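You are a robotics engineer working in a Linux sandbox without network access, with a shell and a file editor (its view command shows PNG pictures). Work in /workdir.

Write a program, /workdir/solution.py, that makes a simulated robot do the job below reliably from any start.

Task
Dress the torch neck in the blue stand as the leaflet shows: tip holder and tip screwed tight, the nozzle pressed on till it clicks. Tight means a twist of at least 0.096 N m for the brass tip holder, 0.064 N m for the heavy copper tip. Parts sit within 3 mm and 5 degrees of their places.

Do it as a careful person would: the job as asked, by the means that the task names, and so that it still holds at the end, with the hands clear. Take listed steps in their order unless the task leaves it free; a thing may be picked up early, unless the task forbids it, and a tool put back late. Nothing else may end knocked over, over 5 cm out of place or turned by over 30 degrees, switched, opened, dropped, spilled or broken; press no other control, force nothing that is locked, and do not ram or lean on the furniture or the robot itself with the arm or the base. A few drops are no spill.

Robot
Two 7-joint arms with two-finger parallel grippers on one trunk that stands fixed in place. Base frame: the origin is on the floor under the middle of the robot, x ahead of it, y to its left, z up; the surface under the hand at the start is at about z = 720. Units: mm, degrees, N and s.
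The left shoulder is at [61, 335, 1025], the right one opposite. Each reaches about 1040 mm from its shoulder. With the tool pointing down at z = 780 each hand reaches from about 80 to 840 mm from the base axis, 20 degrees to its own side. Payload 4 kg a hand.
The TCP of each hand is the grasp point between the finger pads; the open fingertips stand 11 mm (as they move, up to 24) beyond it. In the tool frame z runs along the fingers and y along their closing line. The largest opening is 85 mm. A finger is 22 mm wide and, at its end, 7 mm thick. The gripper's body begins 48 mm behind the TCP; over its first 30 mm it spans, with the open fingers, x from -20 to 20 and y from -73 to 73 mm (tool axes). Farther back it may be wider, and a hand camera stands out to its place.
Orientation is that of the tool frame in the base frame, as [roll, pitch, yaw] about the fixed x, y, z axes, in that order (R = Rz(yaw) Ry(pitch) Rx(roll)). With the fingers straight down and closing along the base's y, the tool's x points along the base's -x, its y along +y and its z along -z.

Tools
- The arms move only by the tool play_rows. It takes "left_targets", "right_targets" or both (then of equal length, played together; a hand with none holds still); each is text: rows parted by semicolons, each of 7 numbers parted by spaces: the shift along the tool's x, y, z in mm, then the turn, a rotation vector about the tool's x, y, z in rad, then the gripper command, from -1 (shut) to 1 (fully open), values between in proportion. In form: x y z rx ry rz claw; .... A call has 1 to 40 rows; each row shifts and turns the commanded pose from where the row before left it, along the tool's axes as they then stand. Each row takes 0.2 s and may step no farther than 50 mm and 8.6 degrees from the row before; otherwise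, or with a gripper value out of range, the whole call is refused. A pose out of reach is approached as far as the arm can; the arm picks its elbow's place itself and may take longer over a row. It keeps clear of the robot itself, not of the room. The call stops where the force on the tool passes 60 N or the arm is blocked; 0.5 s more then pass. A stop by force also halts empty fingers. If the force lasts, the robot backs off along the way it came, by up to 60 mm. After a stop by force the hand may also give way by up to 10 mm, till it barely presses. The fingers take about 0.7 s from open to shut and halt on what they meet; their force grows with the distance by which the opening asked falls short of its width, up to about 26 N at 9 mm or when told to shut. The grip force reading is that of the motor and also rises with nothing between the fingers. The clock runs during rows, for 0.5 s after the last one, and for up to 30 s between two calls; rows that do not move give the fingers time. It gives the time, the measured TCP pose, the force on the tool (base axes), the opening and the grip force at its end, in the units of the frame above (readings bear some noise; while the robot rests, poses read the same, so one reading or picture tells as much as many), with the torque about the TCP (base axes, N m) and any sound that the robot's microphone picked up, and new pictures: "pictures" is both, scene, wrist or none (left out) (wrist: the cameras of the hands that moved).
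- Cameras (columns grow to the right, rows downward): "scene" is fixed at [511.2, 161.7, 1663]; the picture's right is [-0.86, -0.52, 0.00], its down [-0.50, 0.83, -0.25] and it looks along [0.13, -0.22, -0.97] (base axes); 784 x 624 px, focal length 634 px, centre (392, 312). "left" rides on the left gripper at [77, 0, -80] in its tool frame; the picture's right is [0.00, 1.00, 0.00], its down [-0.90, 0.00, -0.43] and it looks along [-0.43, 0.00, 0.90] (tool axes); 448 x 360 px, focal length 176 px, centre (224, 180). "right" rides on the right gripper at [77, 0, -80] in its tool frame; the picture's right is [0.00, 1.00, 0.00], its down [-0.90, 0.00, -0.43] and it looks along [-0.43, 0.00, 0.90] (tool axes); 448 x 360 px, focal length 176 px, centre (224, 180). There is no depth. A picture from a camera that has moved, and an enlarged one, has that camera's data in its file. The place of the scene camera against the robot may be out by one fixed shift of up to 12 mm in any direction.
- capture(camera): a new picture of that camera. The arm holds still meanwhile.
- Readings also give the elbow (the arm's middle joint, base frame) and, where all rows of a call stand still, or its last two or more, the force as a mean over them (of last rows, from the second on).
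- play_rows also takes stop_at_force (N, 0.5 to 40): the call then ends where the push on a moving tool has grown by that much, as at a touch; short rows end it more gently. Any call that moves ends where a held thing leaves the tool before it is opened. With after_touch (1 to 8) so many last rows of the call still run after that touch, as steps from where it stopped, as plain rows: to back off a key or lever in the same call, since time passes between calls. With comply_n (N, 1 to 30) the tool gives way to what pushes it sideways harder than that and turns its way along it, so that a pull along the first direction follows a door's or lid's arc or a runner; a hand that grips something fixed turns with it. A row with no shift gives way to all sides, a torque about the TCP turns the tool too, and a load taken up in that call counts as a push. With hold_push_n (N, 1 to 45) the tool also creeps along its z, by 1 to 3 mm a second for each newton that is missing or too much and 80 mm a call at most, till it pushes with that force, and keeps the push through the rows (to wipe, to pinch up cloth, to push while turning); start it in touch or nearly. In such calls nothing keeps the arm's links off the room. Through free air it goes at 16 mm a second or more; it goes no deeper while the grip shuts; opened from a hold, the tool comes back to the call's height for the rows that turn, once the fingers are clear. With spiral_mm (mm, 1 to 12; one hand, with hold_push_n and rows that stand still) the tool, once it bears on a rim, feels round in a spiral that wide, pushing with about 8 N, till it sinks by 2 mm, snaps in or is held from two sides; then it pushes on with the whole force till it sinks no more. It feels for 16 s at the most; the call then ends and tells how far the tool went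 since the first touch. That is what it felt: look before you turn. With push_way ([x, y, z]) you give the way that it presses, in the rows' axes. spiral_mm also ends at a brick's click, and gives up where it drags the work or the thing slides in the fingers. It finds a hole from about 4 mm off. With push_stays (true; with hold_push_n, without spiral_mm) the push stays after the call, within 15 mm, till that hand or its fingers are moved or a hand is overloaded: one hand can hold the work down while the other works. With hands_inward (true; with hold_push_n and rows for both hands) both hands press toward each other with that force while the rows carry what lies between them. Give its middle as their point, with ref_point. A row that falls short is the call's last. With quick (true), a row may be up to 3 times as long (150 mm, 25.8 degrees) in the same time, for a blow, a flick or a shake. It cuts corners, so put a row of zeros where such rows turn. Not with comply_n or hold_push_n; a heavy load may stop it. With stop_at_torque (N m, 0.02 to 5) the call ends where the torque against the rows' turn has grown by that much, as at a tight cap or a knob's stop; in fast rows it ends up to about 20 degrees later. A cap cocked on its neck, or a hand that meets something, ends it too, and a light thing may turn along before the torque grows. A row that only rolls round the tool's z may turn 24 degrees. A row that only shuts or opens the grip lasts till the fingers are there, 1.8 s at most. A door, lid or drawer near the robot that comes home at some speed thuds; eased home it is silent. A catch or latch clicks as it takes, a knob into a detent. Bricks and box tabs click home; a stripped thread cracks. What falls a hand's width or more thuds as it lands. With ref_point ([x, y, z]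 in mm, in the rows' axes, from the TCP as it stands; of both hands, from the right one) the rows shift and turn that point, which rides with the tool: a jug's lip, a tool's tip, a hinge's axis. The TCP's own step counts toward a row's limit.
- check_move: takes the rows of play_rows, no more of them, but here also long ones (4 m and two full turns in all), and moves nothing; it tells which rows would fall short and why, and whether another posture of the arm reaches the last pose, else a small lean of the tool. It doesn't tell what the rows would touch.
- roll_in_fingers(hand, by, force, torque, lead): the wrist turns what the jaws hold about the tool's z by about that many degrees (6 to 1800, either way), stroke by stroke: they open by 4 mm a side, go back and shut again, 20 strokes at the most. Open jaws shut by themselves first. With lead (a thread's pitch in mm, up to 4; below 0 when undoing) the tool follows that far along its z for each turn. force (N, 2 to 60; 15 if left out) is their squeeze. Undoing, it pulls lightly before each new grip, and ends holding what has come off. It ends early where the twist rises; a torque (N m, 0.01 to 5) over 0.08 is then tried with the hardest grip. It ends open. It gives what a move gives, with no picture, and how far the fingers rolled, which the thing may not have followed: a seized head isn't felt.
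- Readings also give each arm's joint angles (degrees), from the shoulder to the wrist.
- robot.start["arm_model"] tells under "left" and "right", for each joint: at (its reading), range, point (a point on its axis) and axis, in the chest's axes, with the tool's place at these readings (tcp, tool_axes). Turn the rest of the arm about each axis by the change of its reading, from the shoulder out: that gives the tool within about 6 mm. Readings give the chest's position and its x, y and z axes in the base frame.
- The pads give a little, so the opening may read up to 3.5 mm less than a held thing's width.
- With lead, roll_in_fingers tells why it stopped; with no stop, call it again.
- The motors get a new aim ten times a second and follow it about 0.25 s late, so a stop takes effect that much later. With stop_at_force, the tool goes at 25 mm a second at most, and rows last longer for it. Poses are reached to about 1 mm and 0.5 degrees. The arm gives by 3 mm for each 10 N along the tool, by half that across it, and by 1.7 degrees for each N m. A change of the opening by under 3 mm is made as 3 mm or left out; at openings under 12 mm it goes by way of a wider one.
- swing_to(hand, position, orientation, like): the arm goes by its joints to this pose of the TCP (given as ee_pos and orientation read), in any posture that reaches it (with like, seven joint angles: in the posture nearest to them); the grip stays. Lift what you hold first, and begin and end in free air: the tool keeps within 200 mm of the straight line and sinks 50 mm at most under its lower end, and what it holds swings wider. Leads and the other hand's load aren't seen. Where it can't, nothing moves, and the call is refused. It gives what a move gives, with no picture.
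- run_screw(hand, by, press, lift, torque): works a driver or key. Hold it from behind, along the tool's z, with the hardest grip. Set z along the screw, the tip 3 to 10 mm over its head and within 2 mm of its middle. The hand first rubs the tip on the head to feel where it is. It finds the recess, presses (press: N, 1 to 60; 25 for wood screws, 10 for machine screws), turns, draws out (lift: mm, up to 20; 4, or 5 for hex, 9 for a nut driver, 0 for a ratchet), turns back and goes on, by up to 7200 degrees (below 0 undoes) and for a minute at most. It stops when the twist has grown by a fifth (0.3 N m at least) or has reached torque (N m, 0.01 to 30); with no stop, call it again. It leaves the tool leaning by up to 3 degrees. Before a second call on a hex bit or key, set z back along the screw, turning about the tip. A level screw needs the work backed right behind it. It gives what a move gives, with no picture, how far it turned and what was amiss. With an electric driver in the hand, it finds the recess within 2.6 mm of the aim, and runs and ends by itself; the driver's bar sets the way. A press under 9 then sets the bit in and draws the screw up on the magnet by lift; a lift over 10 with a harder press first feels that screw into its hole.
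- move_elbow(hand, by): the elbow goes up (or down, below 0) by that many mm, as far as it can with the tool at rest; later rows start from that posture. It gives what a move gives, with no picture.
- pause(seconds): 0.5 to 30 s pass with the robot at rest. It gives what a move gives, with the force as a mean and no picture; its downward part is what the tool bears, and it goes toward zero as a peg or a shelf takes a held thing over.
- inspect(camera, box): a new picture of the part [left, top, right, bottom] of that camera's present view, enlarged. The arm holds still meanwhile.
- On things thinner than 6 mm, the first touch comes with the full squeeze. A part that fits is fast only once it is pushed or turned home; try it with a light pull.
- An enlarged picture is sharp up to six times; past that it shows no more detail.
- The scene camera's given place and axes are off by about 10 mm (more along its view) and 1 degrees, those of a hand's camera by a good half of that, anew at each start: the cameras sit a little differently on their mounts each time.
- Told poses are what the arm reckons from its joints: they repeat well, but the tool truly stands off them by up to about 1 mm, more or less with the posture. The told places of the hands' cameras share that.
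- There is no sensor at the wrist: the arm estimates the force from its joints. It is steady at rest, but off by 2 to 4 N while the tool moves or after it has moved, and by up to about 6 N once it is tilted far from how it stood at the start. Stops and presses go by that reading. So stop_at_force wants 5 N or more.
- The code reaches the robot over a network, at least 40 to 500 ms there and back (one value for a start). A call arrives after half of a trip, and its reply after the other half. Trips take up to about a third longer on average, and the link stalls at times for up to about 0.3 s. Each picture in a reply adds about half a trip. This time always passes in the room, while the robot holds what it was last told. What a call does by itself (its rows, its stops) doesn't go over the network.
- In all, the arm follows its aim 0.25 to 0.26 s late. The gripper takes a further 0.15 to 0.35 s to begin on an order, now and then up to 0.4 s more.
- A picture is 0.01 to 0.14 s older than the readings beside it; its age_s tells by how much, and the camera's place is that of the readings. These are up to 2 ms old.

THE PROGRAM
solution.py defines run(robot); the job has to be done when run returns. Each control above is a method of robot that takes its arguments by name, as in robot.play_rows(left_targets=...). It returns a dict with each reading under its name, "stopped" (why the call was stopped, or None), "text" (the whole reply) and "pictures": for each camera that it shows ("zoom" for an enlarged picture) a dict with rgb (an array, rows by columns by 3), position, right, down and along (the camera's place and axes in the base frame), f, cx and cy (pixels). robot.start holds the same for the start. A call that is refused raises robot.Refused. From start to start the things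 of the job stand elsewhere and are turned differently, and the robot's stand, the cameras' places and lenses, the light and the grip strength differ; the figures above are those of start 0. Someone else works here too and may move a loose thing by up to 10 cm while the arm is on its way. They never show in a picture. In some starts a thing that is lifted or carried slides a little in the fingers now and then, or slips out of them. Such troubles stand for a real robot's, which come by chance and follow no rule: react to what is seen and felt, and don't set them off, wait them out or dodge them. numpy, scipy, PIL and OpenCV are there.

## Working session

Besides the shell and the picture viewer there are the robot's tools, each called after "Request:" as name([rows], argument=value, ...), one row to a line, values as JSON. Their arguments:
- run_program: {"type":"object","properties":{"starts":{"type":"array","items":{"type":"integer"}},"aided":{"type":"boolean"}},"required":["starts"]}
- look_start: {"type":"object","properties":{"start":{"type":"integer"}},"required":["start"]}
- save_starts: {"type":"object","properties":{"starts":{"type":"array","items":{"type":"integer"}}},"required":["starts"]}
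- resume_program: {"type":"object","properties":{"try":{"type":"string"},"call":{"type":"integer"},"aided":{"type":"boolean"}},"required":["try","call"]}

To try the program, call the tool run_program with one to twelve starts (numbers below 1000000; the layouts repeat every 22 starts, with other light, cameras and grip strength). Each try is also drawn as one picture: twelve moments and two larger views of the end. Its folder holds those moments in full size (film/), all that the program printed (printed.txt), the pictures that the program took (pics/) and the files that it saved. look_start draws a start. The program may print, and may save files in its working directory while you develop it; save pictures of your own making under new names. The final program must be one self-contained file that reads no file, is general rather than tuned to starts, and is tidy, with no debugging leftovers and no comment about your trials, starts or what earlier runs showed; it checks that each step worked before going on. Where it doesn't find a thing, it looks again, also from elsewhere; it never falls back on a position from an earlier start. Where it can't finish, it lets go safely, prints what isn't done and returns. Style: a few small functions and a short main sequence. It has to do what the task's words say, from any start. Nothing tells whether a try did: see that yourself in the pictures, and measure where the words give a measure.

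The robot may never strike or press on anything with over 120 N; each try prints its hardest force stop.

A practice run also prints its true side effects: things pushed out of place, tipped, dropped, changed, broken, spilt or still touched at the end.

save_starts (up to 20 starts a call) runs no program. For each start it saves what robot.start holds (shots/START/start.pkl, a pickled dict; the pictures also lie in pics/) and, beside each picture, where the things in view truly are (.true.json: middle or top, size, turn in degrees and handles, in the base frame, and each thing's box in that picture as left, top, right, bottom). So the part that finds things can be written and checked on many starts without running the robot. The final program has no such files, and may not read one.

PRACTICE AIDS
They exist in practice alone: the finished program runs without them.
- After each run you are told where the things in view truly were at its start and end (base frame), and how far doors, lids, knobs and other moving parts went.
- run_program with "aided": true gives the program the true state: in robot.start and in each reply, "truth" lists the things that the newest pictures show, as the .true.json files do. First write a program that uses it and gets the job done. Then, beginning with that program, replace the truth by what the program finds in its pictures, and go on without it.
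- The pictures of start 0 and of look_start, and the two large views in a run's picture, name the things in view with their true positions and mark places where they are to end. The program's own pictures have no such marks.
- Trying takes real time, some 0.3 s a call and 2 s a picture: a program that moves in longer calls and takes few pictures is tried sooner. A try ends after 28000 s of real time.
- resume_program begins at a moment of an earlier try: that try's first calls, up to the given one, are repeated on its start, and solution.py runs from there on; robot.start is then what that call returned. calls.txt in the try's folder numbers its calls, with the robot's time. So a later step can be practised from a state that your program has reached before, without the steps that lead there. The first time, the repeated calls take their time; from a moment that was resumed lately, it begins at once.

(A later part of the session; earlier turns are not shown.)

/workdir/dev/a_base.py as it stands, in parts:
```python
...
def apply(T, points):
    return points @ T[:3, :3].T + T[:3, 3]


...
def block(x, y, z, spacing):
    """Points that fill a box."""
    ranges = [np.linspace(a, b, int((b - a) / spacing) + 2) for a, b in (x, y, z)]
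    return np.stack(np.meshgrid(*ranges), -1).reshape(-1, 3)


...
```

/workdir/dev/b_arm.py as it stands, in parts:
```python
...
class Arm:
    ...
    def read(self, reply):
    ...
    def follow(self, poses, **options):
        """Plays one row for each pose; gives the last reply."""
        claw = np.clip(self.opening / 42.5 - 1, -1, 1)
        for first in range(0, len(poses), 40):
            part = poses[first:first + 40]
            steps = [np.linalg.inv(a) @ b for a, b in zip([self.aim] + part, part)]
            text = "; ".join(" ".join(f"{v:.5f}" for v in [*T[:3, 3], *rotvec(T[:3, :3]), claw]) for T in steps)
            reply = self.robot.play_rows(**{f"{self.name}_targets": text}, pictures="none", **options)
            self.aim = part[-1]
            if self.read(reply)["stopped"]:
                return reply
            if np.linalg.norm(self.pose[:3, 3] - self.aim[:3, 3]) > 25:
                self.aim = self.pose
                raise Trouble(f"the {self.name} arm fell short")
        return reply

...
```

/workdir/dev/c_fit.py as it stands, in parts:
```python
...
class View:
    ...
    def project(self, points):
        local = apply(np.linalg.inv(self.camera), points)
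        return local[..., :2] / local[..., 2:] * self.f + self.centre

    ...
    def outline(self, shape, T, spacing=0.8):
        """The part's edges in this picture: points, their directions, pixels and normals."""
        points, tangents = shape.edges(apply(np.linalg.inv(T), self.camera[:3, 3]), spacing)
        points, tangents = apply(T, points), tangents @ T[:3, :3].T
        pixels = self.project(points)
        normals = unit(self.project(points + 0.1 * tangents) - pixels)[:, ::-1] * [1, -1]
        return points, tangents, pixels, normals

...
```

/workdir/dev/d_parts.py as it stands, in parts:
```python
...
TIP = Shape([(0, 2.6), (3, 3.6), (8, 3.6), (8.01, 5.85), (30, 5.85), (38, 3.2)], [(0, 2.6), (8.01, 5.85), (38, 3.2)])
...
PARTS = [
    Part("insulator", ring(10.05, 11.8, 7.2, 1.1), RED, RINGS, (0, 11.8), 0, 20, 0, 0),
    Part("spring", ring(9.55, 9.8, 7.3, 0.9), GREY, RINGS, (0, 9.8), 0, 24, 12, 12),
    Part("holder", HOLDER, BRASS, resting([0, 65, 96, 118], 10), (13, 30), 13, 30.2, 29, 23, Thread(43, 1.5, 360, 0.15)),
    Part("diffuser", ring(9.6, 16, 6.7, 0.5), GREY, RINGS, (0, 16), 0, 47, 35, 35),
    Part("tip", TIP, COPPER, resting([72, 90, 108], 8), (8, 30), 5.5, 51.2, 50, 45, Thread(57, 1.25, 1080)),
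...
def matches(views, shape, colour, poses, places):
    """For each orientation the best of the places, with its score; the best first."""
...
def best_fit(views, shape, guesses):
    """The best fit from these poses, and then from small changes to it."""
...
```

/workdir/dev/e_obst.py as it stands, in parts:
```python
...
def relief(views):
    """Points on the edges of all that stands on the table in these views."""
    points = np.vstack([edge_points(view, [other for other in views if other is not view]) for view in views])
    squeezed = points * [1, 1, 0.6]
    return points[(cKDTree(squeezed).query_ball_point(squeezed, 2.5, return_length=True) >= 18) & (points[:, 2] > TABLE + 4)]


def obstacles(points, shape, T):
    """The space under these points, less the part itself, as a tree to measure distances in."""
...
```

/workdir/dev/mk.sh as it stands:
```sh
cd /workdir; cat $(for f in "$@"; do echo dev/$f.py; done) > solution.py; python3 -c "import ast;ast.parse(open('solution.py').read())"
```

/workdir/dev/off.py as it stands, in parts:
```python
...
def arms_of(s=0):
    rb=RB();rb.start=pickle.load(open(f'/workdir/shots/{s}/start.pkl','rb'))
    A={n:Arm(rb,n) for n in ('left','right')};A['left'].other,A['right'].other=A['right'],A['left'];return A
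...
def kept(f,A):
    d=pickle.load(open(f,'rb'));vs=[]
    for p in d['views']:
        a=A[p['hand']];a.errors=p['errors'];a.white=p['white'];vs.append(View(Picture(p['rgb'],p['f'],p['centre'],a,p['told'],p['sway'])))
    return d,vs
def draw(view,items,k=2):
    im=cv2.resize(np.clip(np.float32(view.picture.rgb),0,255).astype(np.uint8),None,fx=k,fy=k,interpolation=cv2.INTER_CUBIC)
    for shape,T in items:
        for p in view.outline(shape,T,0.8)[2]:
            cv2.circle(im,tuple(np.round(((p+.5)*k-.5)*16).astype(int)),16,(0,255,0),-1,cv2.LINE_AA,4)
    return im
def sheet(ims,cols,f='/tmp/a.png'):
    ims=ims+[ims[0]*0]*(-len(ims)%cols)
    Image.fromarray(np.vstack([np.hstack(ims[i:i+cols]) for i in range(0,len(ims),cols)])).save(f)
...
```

```bash
cd /workdir/runs; awk '$1>=793 && $1<=870' 029_start11/trace.txt | sed 's/play_rows//; s/ J .*\] \[/ E [/' | cut -c1-130
```

```text
794  right 1226.0 [722.5, -81.0, 978.9] [-179.8, -10.2, 15.1] F [-0.5, -1.4, -1.0] w 21.3 E [381.0, -220.2, 1273.9] 
795  right 1227.8 [749.8, -145.6, 924.4] [-179.7, -10.2, 15.2] F [0.2, -1.3, 0.3] w 21.3 E [398.9, -255.1, 1262.8] 
796  right 1228.8 [750.1, -146.0, 878.8] [-179.8, -10.1, 15.1] F [-0.3, -0.9, 1.8] w 21.3 E [404.8, -253.9, 1252.9] 
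797  right 1229.6 [750.2, -145.8, 879.3] [-179.8, -10.2, 15.1] F [-0.3, -0.9, 1.8] w 21.3 E [404.8, -253.9, 1252.9] 
798  right 1230.4 [750.4, -144.4, 879.5] [-179.8, -10.2, 15.2] F [-0.4, -0.6, 1.0] w 21.3 E [405.0, -252.7, 1252.9] 
799  right 1231.2 [750.3, -145.9, 879.2] [-179.8, -10.2, 15.1] F [0.3, 0.0, 1.0] w 21.3 E [404.8, -254.0, 1252.9] 
800  right 1233.4 [752.0, -148.0, 879.3] [179.9, -10.0, 75.3] F [-0.1, -0.3, 0.3] w 21.3 E [437.8, -293.2, 1205.0] 
801  right 1234.2 [751.4, -147.2, 879.6] [179.9, -10.0, 75.2] F [0.4, -0.7, 0.7] w 21.3 E [438.0, -292.0, 1206.1] 
802  right 1234.9 [752.3, -146.8, 879.7] [179.9, -10.0, 75.2] F [-0.3, -0.4, 0.9] w 21.3 E [438.2, -290.9, 1204.9] 
803  right 1235.7 [752.3, -147.0, 879.6] [179.9, -10.0, 75.2] F [-0.2, -0.4, 0.9] w 21.3 E [438.0, -291.9, 1205.0] 
804  right 1237.3 [751.9, -146.5, 879.9] [179.9, -10.0, 75.2] F [-0.5, -0.4, 0.7] w 12.2 E [438.0, -292.1, 1206.2] 
805  right 1241.1 [750.9, -143.1, 879.3] [-179.8, -10.1, -45.1] F [2.7, 1.1, -0.9] w 12.2 E [411.0, -195.0, 1213.0] 
806  right 1242.5 [750.4, -143.6, 879.7] [-179.9, -10.1, -44.8] F [-0.3, -1.0, -0.1] w 22.4 E [411.0, -195.0, 1213.0] 
807  right 1246.4 [750.9, -147.8, 879.3] [179.8, -9.9, 75.1] F [-1.0, -0.5, 1.0] w 22.4 E [436.9, -292.0, 1208.1] 
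808  right 1247.2 [752.5, -147.1, 880.1] [179.8, -9.9, 75.1] F [-0.9, -0.7, 0.4] w 22.4 E [437.9, -289.9, 1206.0] 
809  right 1248.0 [752.3, -147.4, 879.7] [179.8, -9.9, 75.1] F [-1.1, -1.0, 0.1] w 22.4 E [437.9, -289.9, 1206.0] 
810  right 1248.8 [751.6, -146.1, 878.8] [179.8, -9.9, 75.1] F [-0.7, -0.8, 1.1] w 22.4 E [437.0, -290.2, 1206.9] 
811  right 1250.1 [751.8, -146.2, 879.1] [179.8, -9.9, 75.1] F [0.2, -0.6, 1.4] w 11.8 E [437.0, -290.2, 1206.9] 
812  right 1253.9 [750.9, -143.3, 878.6] [-179.8, -10.1, -44.9] F [4.8, 0.1, 0.1] w 11.8 E [411.0, -194.0, 1213.1] 
813  right 1255.3 [750.3, -143.9, 879.7] [-179.8, -10.2, -45.0] F [1.1, -0.6, -0.9] w 22.4 E [411.0, -194.0, 1213.9] 
814  right 1259.1 [750.3, -148.2, 880.0] [179.8, -9.9, 75.3] F [-0.4, 0.8, 0.7] w 22.4 E [436.0, -292.1, 1208.9] 
815  right 1259.9 [751.9, -146.7, 879.0] [179.8, -9.8, 75.2] F [-0.4, 0.3, -0.5] w 22.4 E [437.8, -289.1, 1206.0] 
816  right 1260.7 [751.8, -146.9, 879.3] [179.8, -9.8, 75.2] F [-0.4, 0.3, -0.4] w 22.4 E [438.0, -290.0, 1205.8] 
817  right 1262.2 [751.8, -146.8, 879.4] [179.8, -9.8, 75.2] F [-0.8, 0.2, -0.2] w 12.2 E [438.0, -290.0, 1205.8] 
818  right 1266.0 [750.4, -143.2, 879.1] [-179.7, -10.3, -45.0] F [5.0, 1.1, 0.1] w 12.2 E [410.1, -193.2, 1215.0] 
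819  right 1267.8 [750.5, -143.2, 879.2] [-179.8, -10.3, -45.1] F [-0.2, -1.5, 0.0] w 22.4 E [410.1, -193.1, 1214.1] 
820  right 1271.6 [749.9, -147.0, 879.4] [180.0, -9.9, 75.3] F [-0.4, 0.0, 0.0] w 22.4 E [437.0, -290.0, 1208.1] 
821  right 1272.4 [752.0, -148.1, 879.3] [180.0, -10.0, 75.2] F [-0.6, -0.2, -0.1] w 22.4 E [438.2, -291.0, 1206.0] 
822  right 1273.2 [752.3, -146.6, 880.1] [180.0, -10.0, 75.2] F [-1.0, -0.8, -0.6] w 22.4 E [438.0, -288.9, 1204.8] 
823  right 1274.0 [751.4, -147.6, 879.1] [180.0, -10.0, 75.2] F [-1.1, -0.7, 0.9] w 22.4 E [437.2, -290.9, 1207.0] 
824  right 1275.4 [751.6, -147.7, 879.3] [179.9, -10.0, 75.2] F [-0.4, -0.5, 1.1] w 12.2 E [437.2, -290.9, 1207.0] 
825  right 1279.1 [750.2, -142.5, 878.9] [-179.8, -10.2, -44.9] F [4.9, 3.4, 0.3] w 12.2 E [409.1, -191.9, 1214.9] 
826  right 1281.3 [750.3, -142.5, 878.8] [-179.7, -10.2, -44.9] F [-0.3, 1.2, 0.3] w 22.4 E [409.9, -192.0, 1214.1] 
827  right 1285.1 [749.8, -147.8, 879.6] [179.6, -10.1, 75.1] F [0.4, 1.8, 0.0] w 22.4 E [434.9, -292.1, 1213.1] 
828  right 1285.9 [750.9, -147.2, 878.4] [179.7, -10.0, 75.0] F [0.2, 0.7, -0.7] w 22.4 E [435.8, -291.0, 1208.8] 
829  right 1286.7 [752.3, -147.3, 880.6] [179.7, -10.0, 75.0] F [0.6, 0.8, -1.0] w 22.4 E [436.8, -290.1, 1208.0] 
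830  right 1287.5 [751.8, -146.5, 879.4] [179.7, -10.0, 75.0] F [0.1, 0.4, -1.0] w 22.4 E [436.1, -290.1, 1209.0] 
831  right 1288.9 [751.8, -146.5, 879.6] [179.7, -10.0, 75.0] F [0.1, 0.5, -0.8] w 11.8 E [436.1, -290.1, 1209.0] 
832  right 1292.7 [750.8, -143.9, 879.2] [-179.8, -10.1, -44.9] F [5.8, -0.3, 1.6] w 11.8 E [410.0, -193.0, 1212.9] 
833  right 1294.5 [750.8, -143.8, 879.2] [-179.8, -10.2, -44.9] F [1.3, -1.1, 1.7] w 22.4 E [411.0, -193.0, 1213.0] 
834  right 1298.2 [749.6, -148.2, 879.7] [179.7, -10.0, 75.3] F [-0.2, -0.2, -0.3] w 22.4 E [434.9, -292.0, 1212.0] 
835  right 1299.0 [750.5, -147.2, 878.5] [179.8, -9.9, 75.2] F [-0.3, 0.1, 1.6] w 22.4 E [435.9, -290.1, 1209.1] 
836  right 1299.8 [751.8, -146.5, 879.8] [179.7, -10.0, 75.2] F [0.0, 0.9, 1.1] w 22.4 E [436.8, -290.1, 1207.9] 
837  right 1300.6 [752.1, -147.6, 879.9] [179.7, -10.0, 75.2] F [0.4, 1.8, 0.8] w 22.4 E [436.8, -290.1, 1207.9] 
838  right 1302.2 [751.7, -147.5, 879.7] [179.9, -10.0, 75.2] F [-0.4, 1.8, 0.6] w 12.2 E [436.9, -289.9, 1206.8] 
839  right 1305.9 [750.2, -144.0, 879.5] [-179.7, -10.3, -44.7] F [5.0, 1.2, 0.3] w 12.2 E [408.8, -192.1, 1215.9] 
840  right 1307.7 [750.2, -144.0, 879.5] [-179.7, -10.3, -44.7] F [1.0, -0.3, 0.4] w 22.4 E [409.0, -193.0, 1215.0] 
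841  right 1311.5 [748.6, -148.5, 879.6] [179.8, -10.1, 75.1] F [-0.3, -1.4, 0.4] w 22.4 E [434.1, -293.2, 1212.8] 
842  right 1313.1 [751.0, -149.4, 879.6] [179.5, -10.2, 75.0] F [4.9, -1.1, -0.4] w 12.2 E [435.0, -293.1, 1213.0] 
843  right 1316.9 [749.1, -143.1, 879.2] [-179.6, -10.2, -44.7] F [3.9, 1.0, 0.2] w 12.2 E [408.0, -192.0, 1217.2] 
844  right 1318.7 [749.2, -143.1, 879.2] [-179.7, -10.2, -44.7] F [-0.6, -0.5, 0.4] w 22.4 E [408.2, -192.1, 1216.1] 
845  right 1322.5 [748.6, -148.9, 880.0] [179.9, -9.7, 75.2] F [-0.4, -0.6, 0.8] w 22.4 E [435.0, -290.9, 1211.1] 
846  right 1323.9 [750.9, -149.4, 880.1] [179.6, -10.0, 75.0] F [5.9, -0.5, 0.4] w 11.8 E [435.0, -292.2, 1212.0] 
847  right 1327.7 [749.1, -143.5, 879.5] [-179.6, -10.3, -44.7] F [7.2, 1.8, 0.5] w 11.8 E [406.9, -191.9, 1217.9] 
848  right 1329.5 [749.2, -143.5, 879.6] [-179.6, -10.3, -44.7] F [0.1, -0.2, 0.5] w 22.4 E [408.0, -192.0, 1217.0] 
849  right 1333.3 [747.6, -148.3, 878.6] [179.8, -9.9, 75.1] F [0.0, -1.0, 0.8] w 22.4 E [434.0, -292.1, 1213.8] 
850  right 1334.9 [750.6, -149.8, 880.0] [179.4, -10.0, 75.0] F [6.2, -0.4, 0.8] w 12.2 E [434.0, -292.1, 1213.8] 
851  right 1338.7 [749.0, -143.1, 879.4] [-179.6, -10.2, -44.9] F [6.0, 1.9, -0.3] w 12.2 E [408.0, -191.0, 1217.0] 
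852  right 1340.5 [749.0, -143.1, 879.5] [-179.6, -10.2, -44.9] F [0.4, -0.4, -0.2] w 22.4 E [408.0, -191.0, 1217.0] 
853  right 1344.2 [747.1, -149.1, 878.6] [179.8, -10.0, 75.3] F [-0.3, -1.0, 0.5] w 22.4 E [433.0, -293.0, 1215.1] 
854  right 1345.6 [750.4, -150.6, 879.6] [179.4, -10.1, 75.1] F [6.4, -0.8, 1.0] w 12.2 E [433.0, -293.0, 1215.1] 
855  right 1349.4 [748.2, -143.1, 879.3] [-179.7, -10.3, -44.6] F [6.0, 2.4, -0.9] w 12.2 E [407.0, -191.0, 1218.0] 
856  right 1351.4 [748.3, -143.1, 879.4] [-179.7, -10.3, -44.6] F [0.1, -0.1, -1.0] w 22.4 E [407.0, -191.0, 1217.1] 
857  right 1355.2 [746.6, -149.1, 879.4] [-180.0, -10.1, 75.2] F [0.0, 0.0, -0.4] w 22.4 E [434.1, -293.2, 1214.8] 
858  right 1356.8 [750.5, -150.3, 879.9] [179.5, -10.2, 75.0] F [7.9, -0.3, 0.1] w 11.8 E [434.1, -294.1, 1215.2] 
859  right 1360.6 [748.3, -143.8, 879.5] [-179.7, -10.2, -44.8] F [6.7, 1.3, 0.5] w 11.8 E [407.1, -191.1, 1217.9] 
860  right 1362.2 [748.4, -143.8, 879.6] [-179.7, -10.2, -44.8] F [0.1, -0.3, 0.5] w 22.4 E [408.1, -191.2, 1217.1] 
861  right 1366.0 [745.7, -149.5, 879.7] [-179.7, -10.0, 75.1] F [0.9, 0.8, -0.1] w 22.4 E [433.9, -293.1, 1213.9] 
862  right 1367.5 [750.2, -150.6, 880.0] [179.3, -10.2, 74.9] F [10.8, 1.0, -0.5] w 12.2 E [432.9, -293.9, 1215.9] 
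863  right 1371.3 [748.1, -144.1, 879.6] [-179.7, -10.1, -44.5] F [6.1, 0.7, -0.1] w 11.8 E [406.9, -192.0, 1218.9] 
864  right 1373.1 [748.2, -144.1, 879.7] [-179.7, -10.1, -44.5] F [-0.2, -0.8, -0.1] w 22.4 E [407.1, -191.8, 1218.2] 
865  right 1377.7 [746.0, -148.2, 880.5] [179.8, -10.1, 75.1] F [-0.9, -0.2, -0.4] w 22.4 E [432.0, -293.0, 1217.1] 
866  right 1379.1 [749.9, -151.3, 880.2] [179.3, -10.2, 74.8] F [8.7, -0.8, 0.2] w 12.2 E [433.0, -294.0, 1217.0] 
867  right 1382.8 [744.4, -141.5, 880.5] [-179.7, -9.8, -44.8] F [3.0, 3.7, -0.3] w 12.2 E [404.8, -190.0, 1221.2] 
868  right 1385.4 [744.2, -142.8, 879.1] [-179.8, -9.8, -44.8] F [-0.3, 0.0, -0.4] w 22.4 E [404.9, -191.0, 1221.0] 
869  right 1389.3 [745.3, -150.0, 879.6] [179.8, -10.0, 75.0] F [0.5, 0.5, -0.5] w 22.4 E [432.1, -294.1, 1219.0] 
870  right 1390.7 [749.7, -151.1, 880.0] [179.2, -10.2, 74.8] F [11.2, -0.5, -0.4] w 12.2 E [432.1, -294.1, 1219.0] 
```

```bash
cd /workdir/runs; awk '/DONE tip/{f=1} f' 029_start3/log.txt | grep -v " press " | tail -n +24 | cut -c1-200 | head -30; ls 029_start3/k*nozzle*; cat /tmp/sub.py; cat ../dev/b.sh ../dev/dry.sh
```

```text
[981 1708s] hover nozzle 0.78 [0.45 0.37 1.72]
[988 1719s] down nozzle [ 0.25 -0.48  0.69] [ 0.3 -0.9 -1.8] 32.4
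[991 1722s] gripped nozzle 0.79 26.1 26.9 [38.06 -0.3  18.56]
[996 1739s] laid [660. -80. 720.] -0.62
[1026 1768s] identify nozzle [660. -80. 728.] [658.9  -80.06 732.61] [ 0.95  0.32 -0.  ] {'nozzle': 0.57}
[1026 1768s] grasp [('right', 3.97, False, 20, 90), ('left', 4.09, False, 6, 96)]
[1034 1795s] hover nozzle 0.64 [ 0.03  0.1  -0.15]
[1040 1805s] down nozzle [-0.65 -0.32 -0.95] [-0.1 -0.5  0.3] 32.4
[1043 1808s] gripped nozzle 0.59 26.9 26.9 [38.43 -0.35 19.22]
[1048 1824s] laid [660. -80. 720.] -0.55
[1078 1854s] identify nozzle [660. -80. 728.] [659.99 -79.43 733.32] [ 0.95  0.32 -0.  ] {'nozzle': 0.58}
[1078 1854s] grasp [('right', 3.55, False, 0, 90), ('left', 3.6, False, 6, 96)]
[1086 1879s] hover nozzle 0.75 [0.26 0.17 0.91]
[1091 1888s] down nozzle [ 0.79 -0.17 -0.15] [ 0.9  0.1 -0.9] 32.8
[1094 1891s] gripped nozzle 0.69 26.1 26.9 [37.61 -0.39 18.98]
[1099 1908s] laid [660. -80. 720.] -0.79
[1129 1937s] identify nozzle [660. -80. 728.] [658.82 -80.32 733.  ] [ 0.95  0.32 -0.  ] {'nozzle': 0.63}
[1129 1937s] grasp [('right', 3.42, False, 0, 90), ('left', 3.5, False, 6, 90)]
[1137 1963s] hover nozzle 0.77 [0.31 0.21 1.37]
[1145 1975s] down nozzle [ 0.4  -0.7  -0.01] [-1.4 -0.7 -1.4] 32.4
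[1148 1978s] gripped nozzle 0.81 26.1 26.9 [37.96 -0.52 18.07]
[1153 1994s] laid [660. -80. 720.] -0.56
[1183 2023s] identify nozzle [660. -80. 728.] [659.   -80.69 733.22] [ 0.94  0.33 -0.01] {'nozzle': 0.6}
[1183 2023s] grasp [('right', 3.12, True, 20, 90), ('left', 2.76, True, 21, 84)]
[1193 2053s] hover nozzle 0.6 [1.95 1.07 0.16]
[1199 2064s] down nozzle [ 0.4   0.23 -0.2 ] [-1.7 -0.3 -2. ] 32.8
[1202 2067s] gripped nozzle 0.67 26.9 26.9 [-1.09 -0.3  21.71]
[1214 2087s] neck left [633.59  40.1  796.48] 0.63
[1216 2088s] in hand nozzle 0.8 0.31 [-0.84 -0.03  0.79] [-0.49 -0.08  0.26] 0.67 26.9
[1223 2111s] lowered nozzle [87.71 51.57 17.28 13.89 13.79] [0.36 0.12] [-1.4 -1.1 -4.4]
029_start3/k0811_examine_nozzle.pkl
029_start3/k0830_pick_nozzle.pkl
029_start3/k0867_examine_nozzle.pkl
029_start3/k0882_pick_nozzle.pkl
029_start3/k0918_examine_nozzle.pkl
029_start3/k0937_pick_nozzle.pkl
029_start3/k0973_examine_nozzle.pkl
029_start3/k0990_pick_nozzle.pkl
029_start3/k1026_examine_nozzle.pkl
029_start3/k1042_pick_nozzle.pkl
029_start3/k1078_examine_nozzle.pkl
029_start3/k1093_pick_nozzle.pkl
029_start3/k1129_examine_nozzle.pkl
029_start3/k1147_pick_nozzle.pkl
029_start3/k1183_examine_nozzle.pkl
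029_start3/k1201_pick_nozzle.pkl
029_start3/k1216_inhand_nozzle.pkl
029_start3/k1234_sits_nozzle.pkl
def sub(f,a,b,n=1):
    s=open(f'/workdir/dev/{f}.py').read()
    assert s.count(a)>=1,(f,a)
    assert n!=1 or s.count(a)==1,(f,a,s.count(a))
    open(f'/workdir/dev/{f}.py','w').write(s.replace(a,b))
def between(f,a,b,new):
    s=open(f'/workdir/dev/{f}.py').read()
    i=s.index(a);j=s.index(b,i) if b else len(s)
    open(f'/workdir/dev/{f}.py','w').write(s[:i]+new+s[j:])
sh /workdir/dev/mk.sh a_base b_arm c_fit d_parts e_obst f_plan g_find h_do dbg2 "$@"
cd /workdir; (python3 dev/mock.py 0 1 2 3 4 5 > /tmp/m1.txt 2>&1 &  python3 dev/mock.py 6 7 8 9 10 11 > /tmp/m2.txt 2>&1; wait); cat /tmp/m1.txt /tmp/m2.txt | cut -c1-150 | uniq | awk '/unreach/{c++; if(c>1) next} !/unreach/{c=0} {printf "%s%s", (/^start/||/unreach/||/Try/||/Trace/)?"\n":"", $0}' | tr -s ' ' | sed "s/grasp //g; s/[(),']//g" | cut -c1-400
```

View /workdir/runs/029_start3/film.png

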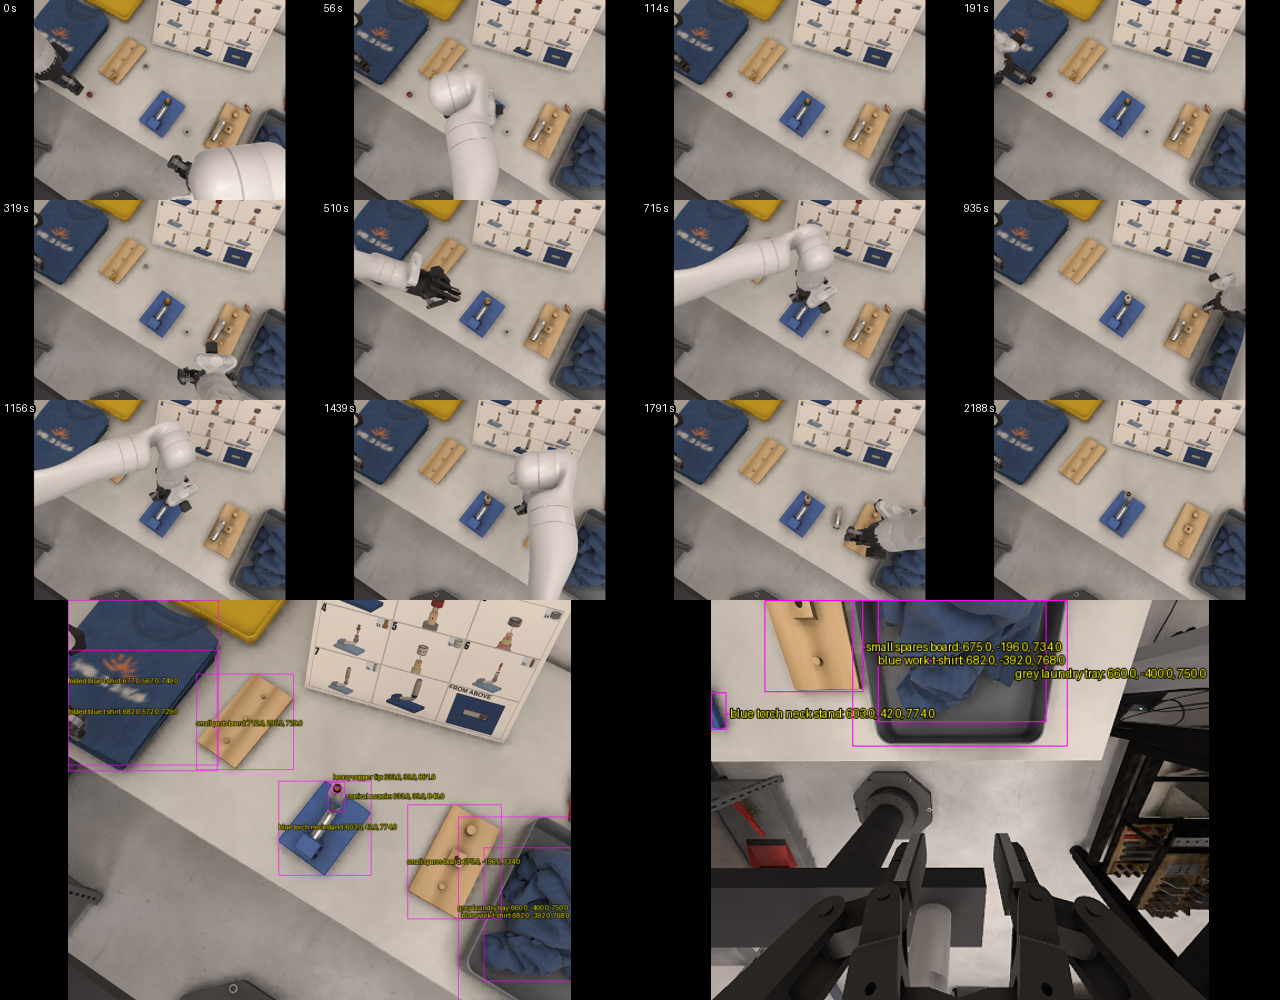

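```bash
cd /workdir/dev; cat > /tmp/t.py <<'E'
exec(open('/workdir/dev/off.py').read())
A=arms_of(3);part=PARTS[5];ims=[]
for n in ('0811','0867','0973','1129'):
    d,vs=kept(f'/workdir/runs/029_start3/k{n}_examine_nozzle.pkl',A)
    near,wide=vs[:5],vs[5:]
    places=block((-14,14),(-14,14),(-8,18),1.3)+d['T']
    T,q=best_fit(near,part.shape,[T for _,T in matches(wide,part.shape,part.colour,part.poses,places)[:8]])
    pts=relief(wide);tree=obstacles(pts,part.shape,T)
    loc=apply(np.linalg.inv(T),pts);r=np.hypot(*loc.T[:2])
    m=(r<30)&(loc[:,2]>-5)&(loc[:,2]<90)&(r>np.interp(loc[:,2],*part.shape.outline.T)+3.5)
    print(n,q,m.sum(),np.c_[pts[m]-apply(T,part.shape.middle),r[m],loc[m,2]][::max(1,m.sum()//8)].round(0).tolist())
    im=draw(wide[0],[(part.shape,T)],1.5)
    for p,px in zip(pts,wide[0].project(pts)):
        h=np.clip((p[2]-720)/60,0,1);cv2.circle(im,tuple(np.int32(px*1.5)),1,(int(255*h),0,int(255*(1-h))),-1)
    ims.append(im)
sheet(ims,2)
E
python3 /tmp/t.py
```

```text
0811 0.6285645112245406 4953 [[47.0, 22.0, -18.0, 29.0, -5.0], [-19.0, 16.0, -12.0, 19.0, 61.0], [14.0, 21.0, -20.0, 29.0, 29.0], [43.0, 19.0, -14.0, 24.0, -0.0], [-17.0, 20.0, -15.0, 24.0, 59.0], [29.0, -25.0, -3.0, 24.0, 12.0], [-31.0, -27.0, -5.0, 28.0, 72.0], [3.0, 21.0, -18.0, 28.0, 39.0], [-38.0, -28.0, -3.0, 30.0, 78.0]]
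0867 0.6303970030626724 592 [[26.0, -16.0, 3.0, 16.0, 68.0], [14.0, 15.0, -9.0, 22.0, 36.0], [-8.0, -19.0, 18.0, 24.0, 54.0], [-31.0, 24.0, 21.0, 25.0, 6.0], [-30.0, 23.0, 16.0, 22.0, 7.0], [8.0, 27.0, -9.0, 22.0, 22.0], [-17.0, -4.0, 21.0, 27.0, 37.0], [-6.0, -25.0, 6.0, 18.0, 61.0]]
0973 0.5727279599990177 458 [[36.0, 24.0, -8.0, 14.0, 83.0], [-28.0, 8.0, 5.0, 17.0, 18.0], [23.0, -6.0, 19.0, 23.0, 62.0], [11.0, -14.0, 7.0, 18.0, 48.0], [-1.0, -18.0, 7.0, 18.0, 35.0], [28.0, -7.0, 5.0, 16.0, 66.0], [20.0, -11.0, 5.0, 18.0, 58.0], [7.0, -15.0, 7.0, 18.0, 44.0], [-37.0, 4.0, -8.0, 18.0, 8.0]]
1129 0.6256471956941076 488 [[32.0, 24.0, -8.0, 15.0, 80.0], [10.0, 21.0, 17.0, 23.0, 58.0], [-3.0, 15.0, -8.0, 18.0, 44.0], [18.0, -12.0, 7.0, 18.0, 55.0], [-7.0, -19.0, 8.0, 18.0, 29.0], [17.0, 22.0, -8.0, 17.0, 66.0], [19.0, -11.0, 5.0, 18.0, 56.0], [6.0, -15.0, 7.0, 17.0, 43.0]]
```

View /tmp/a.png

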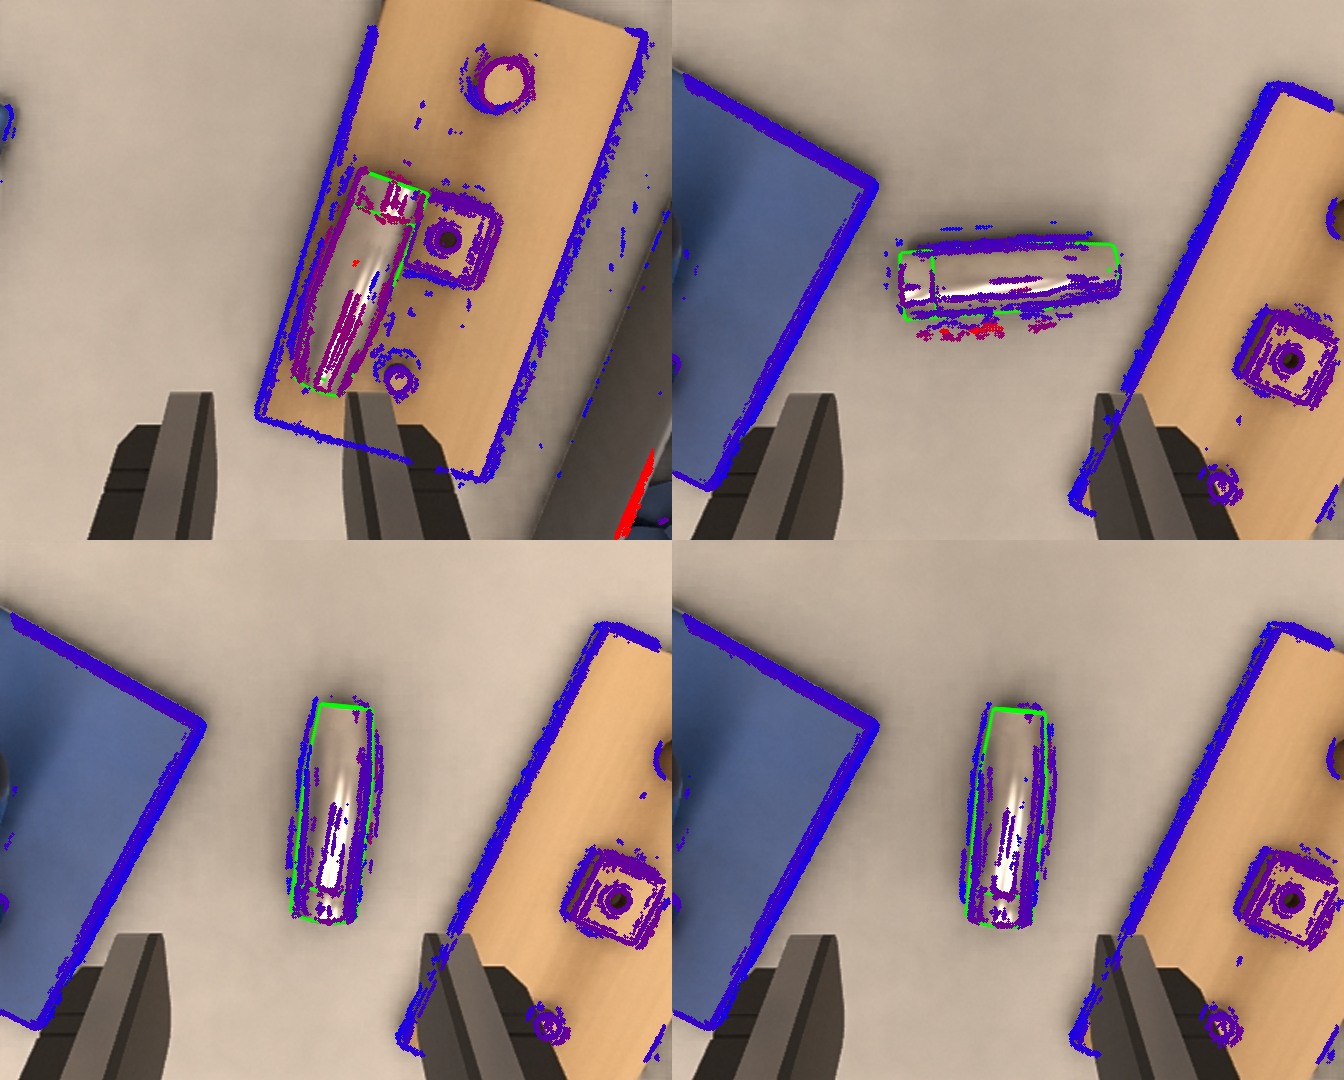

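```bash
cd /workdir/dev; cat > /tmp/t.py <<'E'
exec(open('/workdir/dev/off.py').read())
A=arms_of(3);part=PARTS[5];ims=[]
for n in ('5/k1056','7/k0928','0/k0989','1/k0993'):
    d,vs=kept(f'/workdir/runs/029_start{n}_sits_nozzle.pkl',A)
    for v in vs: ims.append(draw(v,[(part.shape,d['T'])],1))
d,vs=kept(f'/workdir/runs/029_start6/k0619_inhand_tip.pkl',A);ims.append(draw(vs[0],[(TIP,d['T'])],1))
d,vs=kept(f'/workdir/runs/029_start6/k0846_inhand_tip.pkl',A);ims.append(draw(vs[0],[(TIP,d['T'])],1))
d,vs=kept(f'/workdir/runs/029_start6/k0634_sits_tip.pkl',A);ims+=[draw(v,[(TIP,d['T'])],1) for v in vs]
sheet(ims,4)
E
python3 /tmp/t.py; cd ../runs; cat 029*/log.txt | grep " sits " | awk '{gsub(/[\[\]]/," "); print $4, $9}' | sort | awk '{a[$1]=a[$1]" "$2} END{for(k in a) print k, a[k]}'; cat 029*/log.txt | grep "] neck [lr]" | awk '{print $NF}' | sort -n | uniq -c | awk '{printf "%s:%s ", $2,$1}'
```

```text
diffuser  0.66 0.67 0.69 0.69 0.73 0.73 0.74 0.74 0.75
tip  0.34 0.36 0.36 0.37 0.38 0.52 0.58 0.61 0.65 0.66 0.67 0.69 0.7 0.7 0.72 0.72 0.75 0.75 0.77 0.77 0.78 0.78 0.78 0.8
holder  0.61 0.65 0.7 0.71 0.71 0.72 0.75 0.76 0.76 0.76 0.77 0.77 0.78 0.78 0.8 0.8 0.81 0.82 0.83 0.84 0.85
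spring  0.65 0.68 0.7 0.71 0.73 0.74 0.75 0.75 0.75 0.76
nozzle  0.39 0.47 0.59 0.76 0.76 0.77 0.79 0.8 0.8 0.82
insulator  0.62 0.64 0.64 0.64 0.67 0.68 0.69 0.72 0.72 0.73
0.19:2 0.21:1 0.22:1 0.23:1 0.27:1 0.28:2 0.29:2 0.3:2 0.34:1 0.35:2 0.39:1 0.41:3 0.42:1 0.45:1 0.48:1 0.51:1 0.54:5 0.55:3 0.56:6 0.57:4 0.58:8 0.59:12 0.6:3 0.61:9 0.62:5 0.63:7 0.64:7 0.65:6 0.66:11 0.67:4 0.68:4 0.69:7 0.7:5 0.71:3 0.72:4 0.73:1 0.74:7 0.76:4 0.77:3 0.78:5 0.79:1 0.8:4 0.81:2 0.82:4 0.83:2 0.85:1 0.86:2 0.87:1 0.88:1 0.89:2 0.9:1 0.91:3 0.92:2 0.93:4 
```

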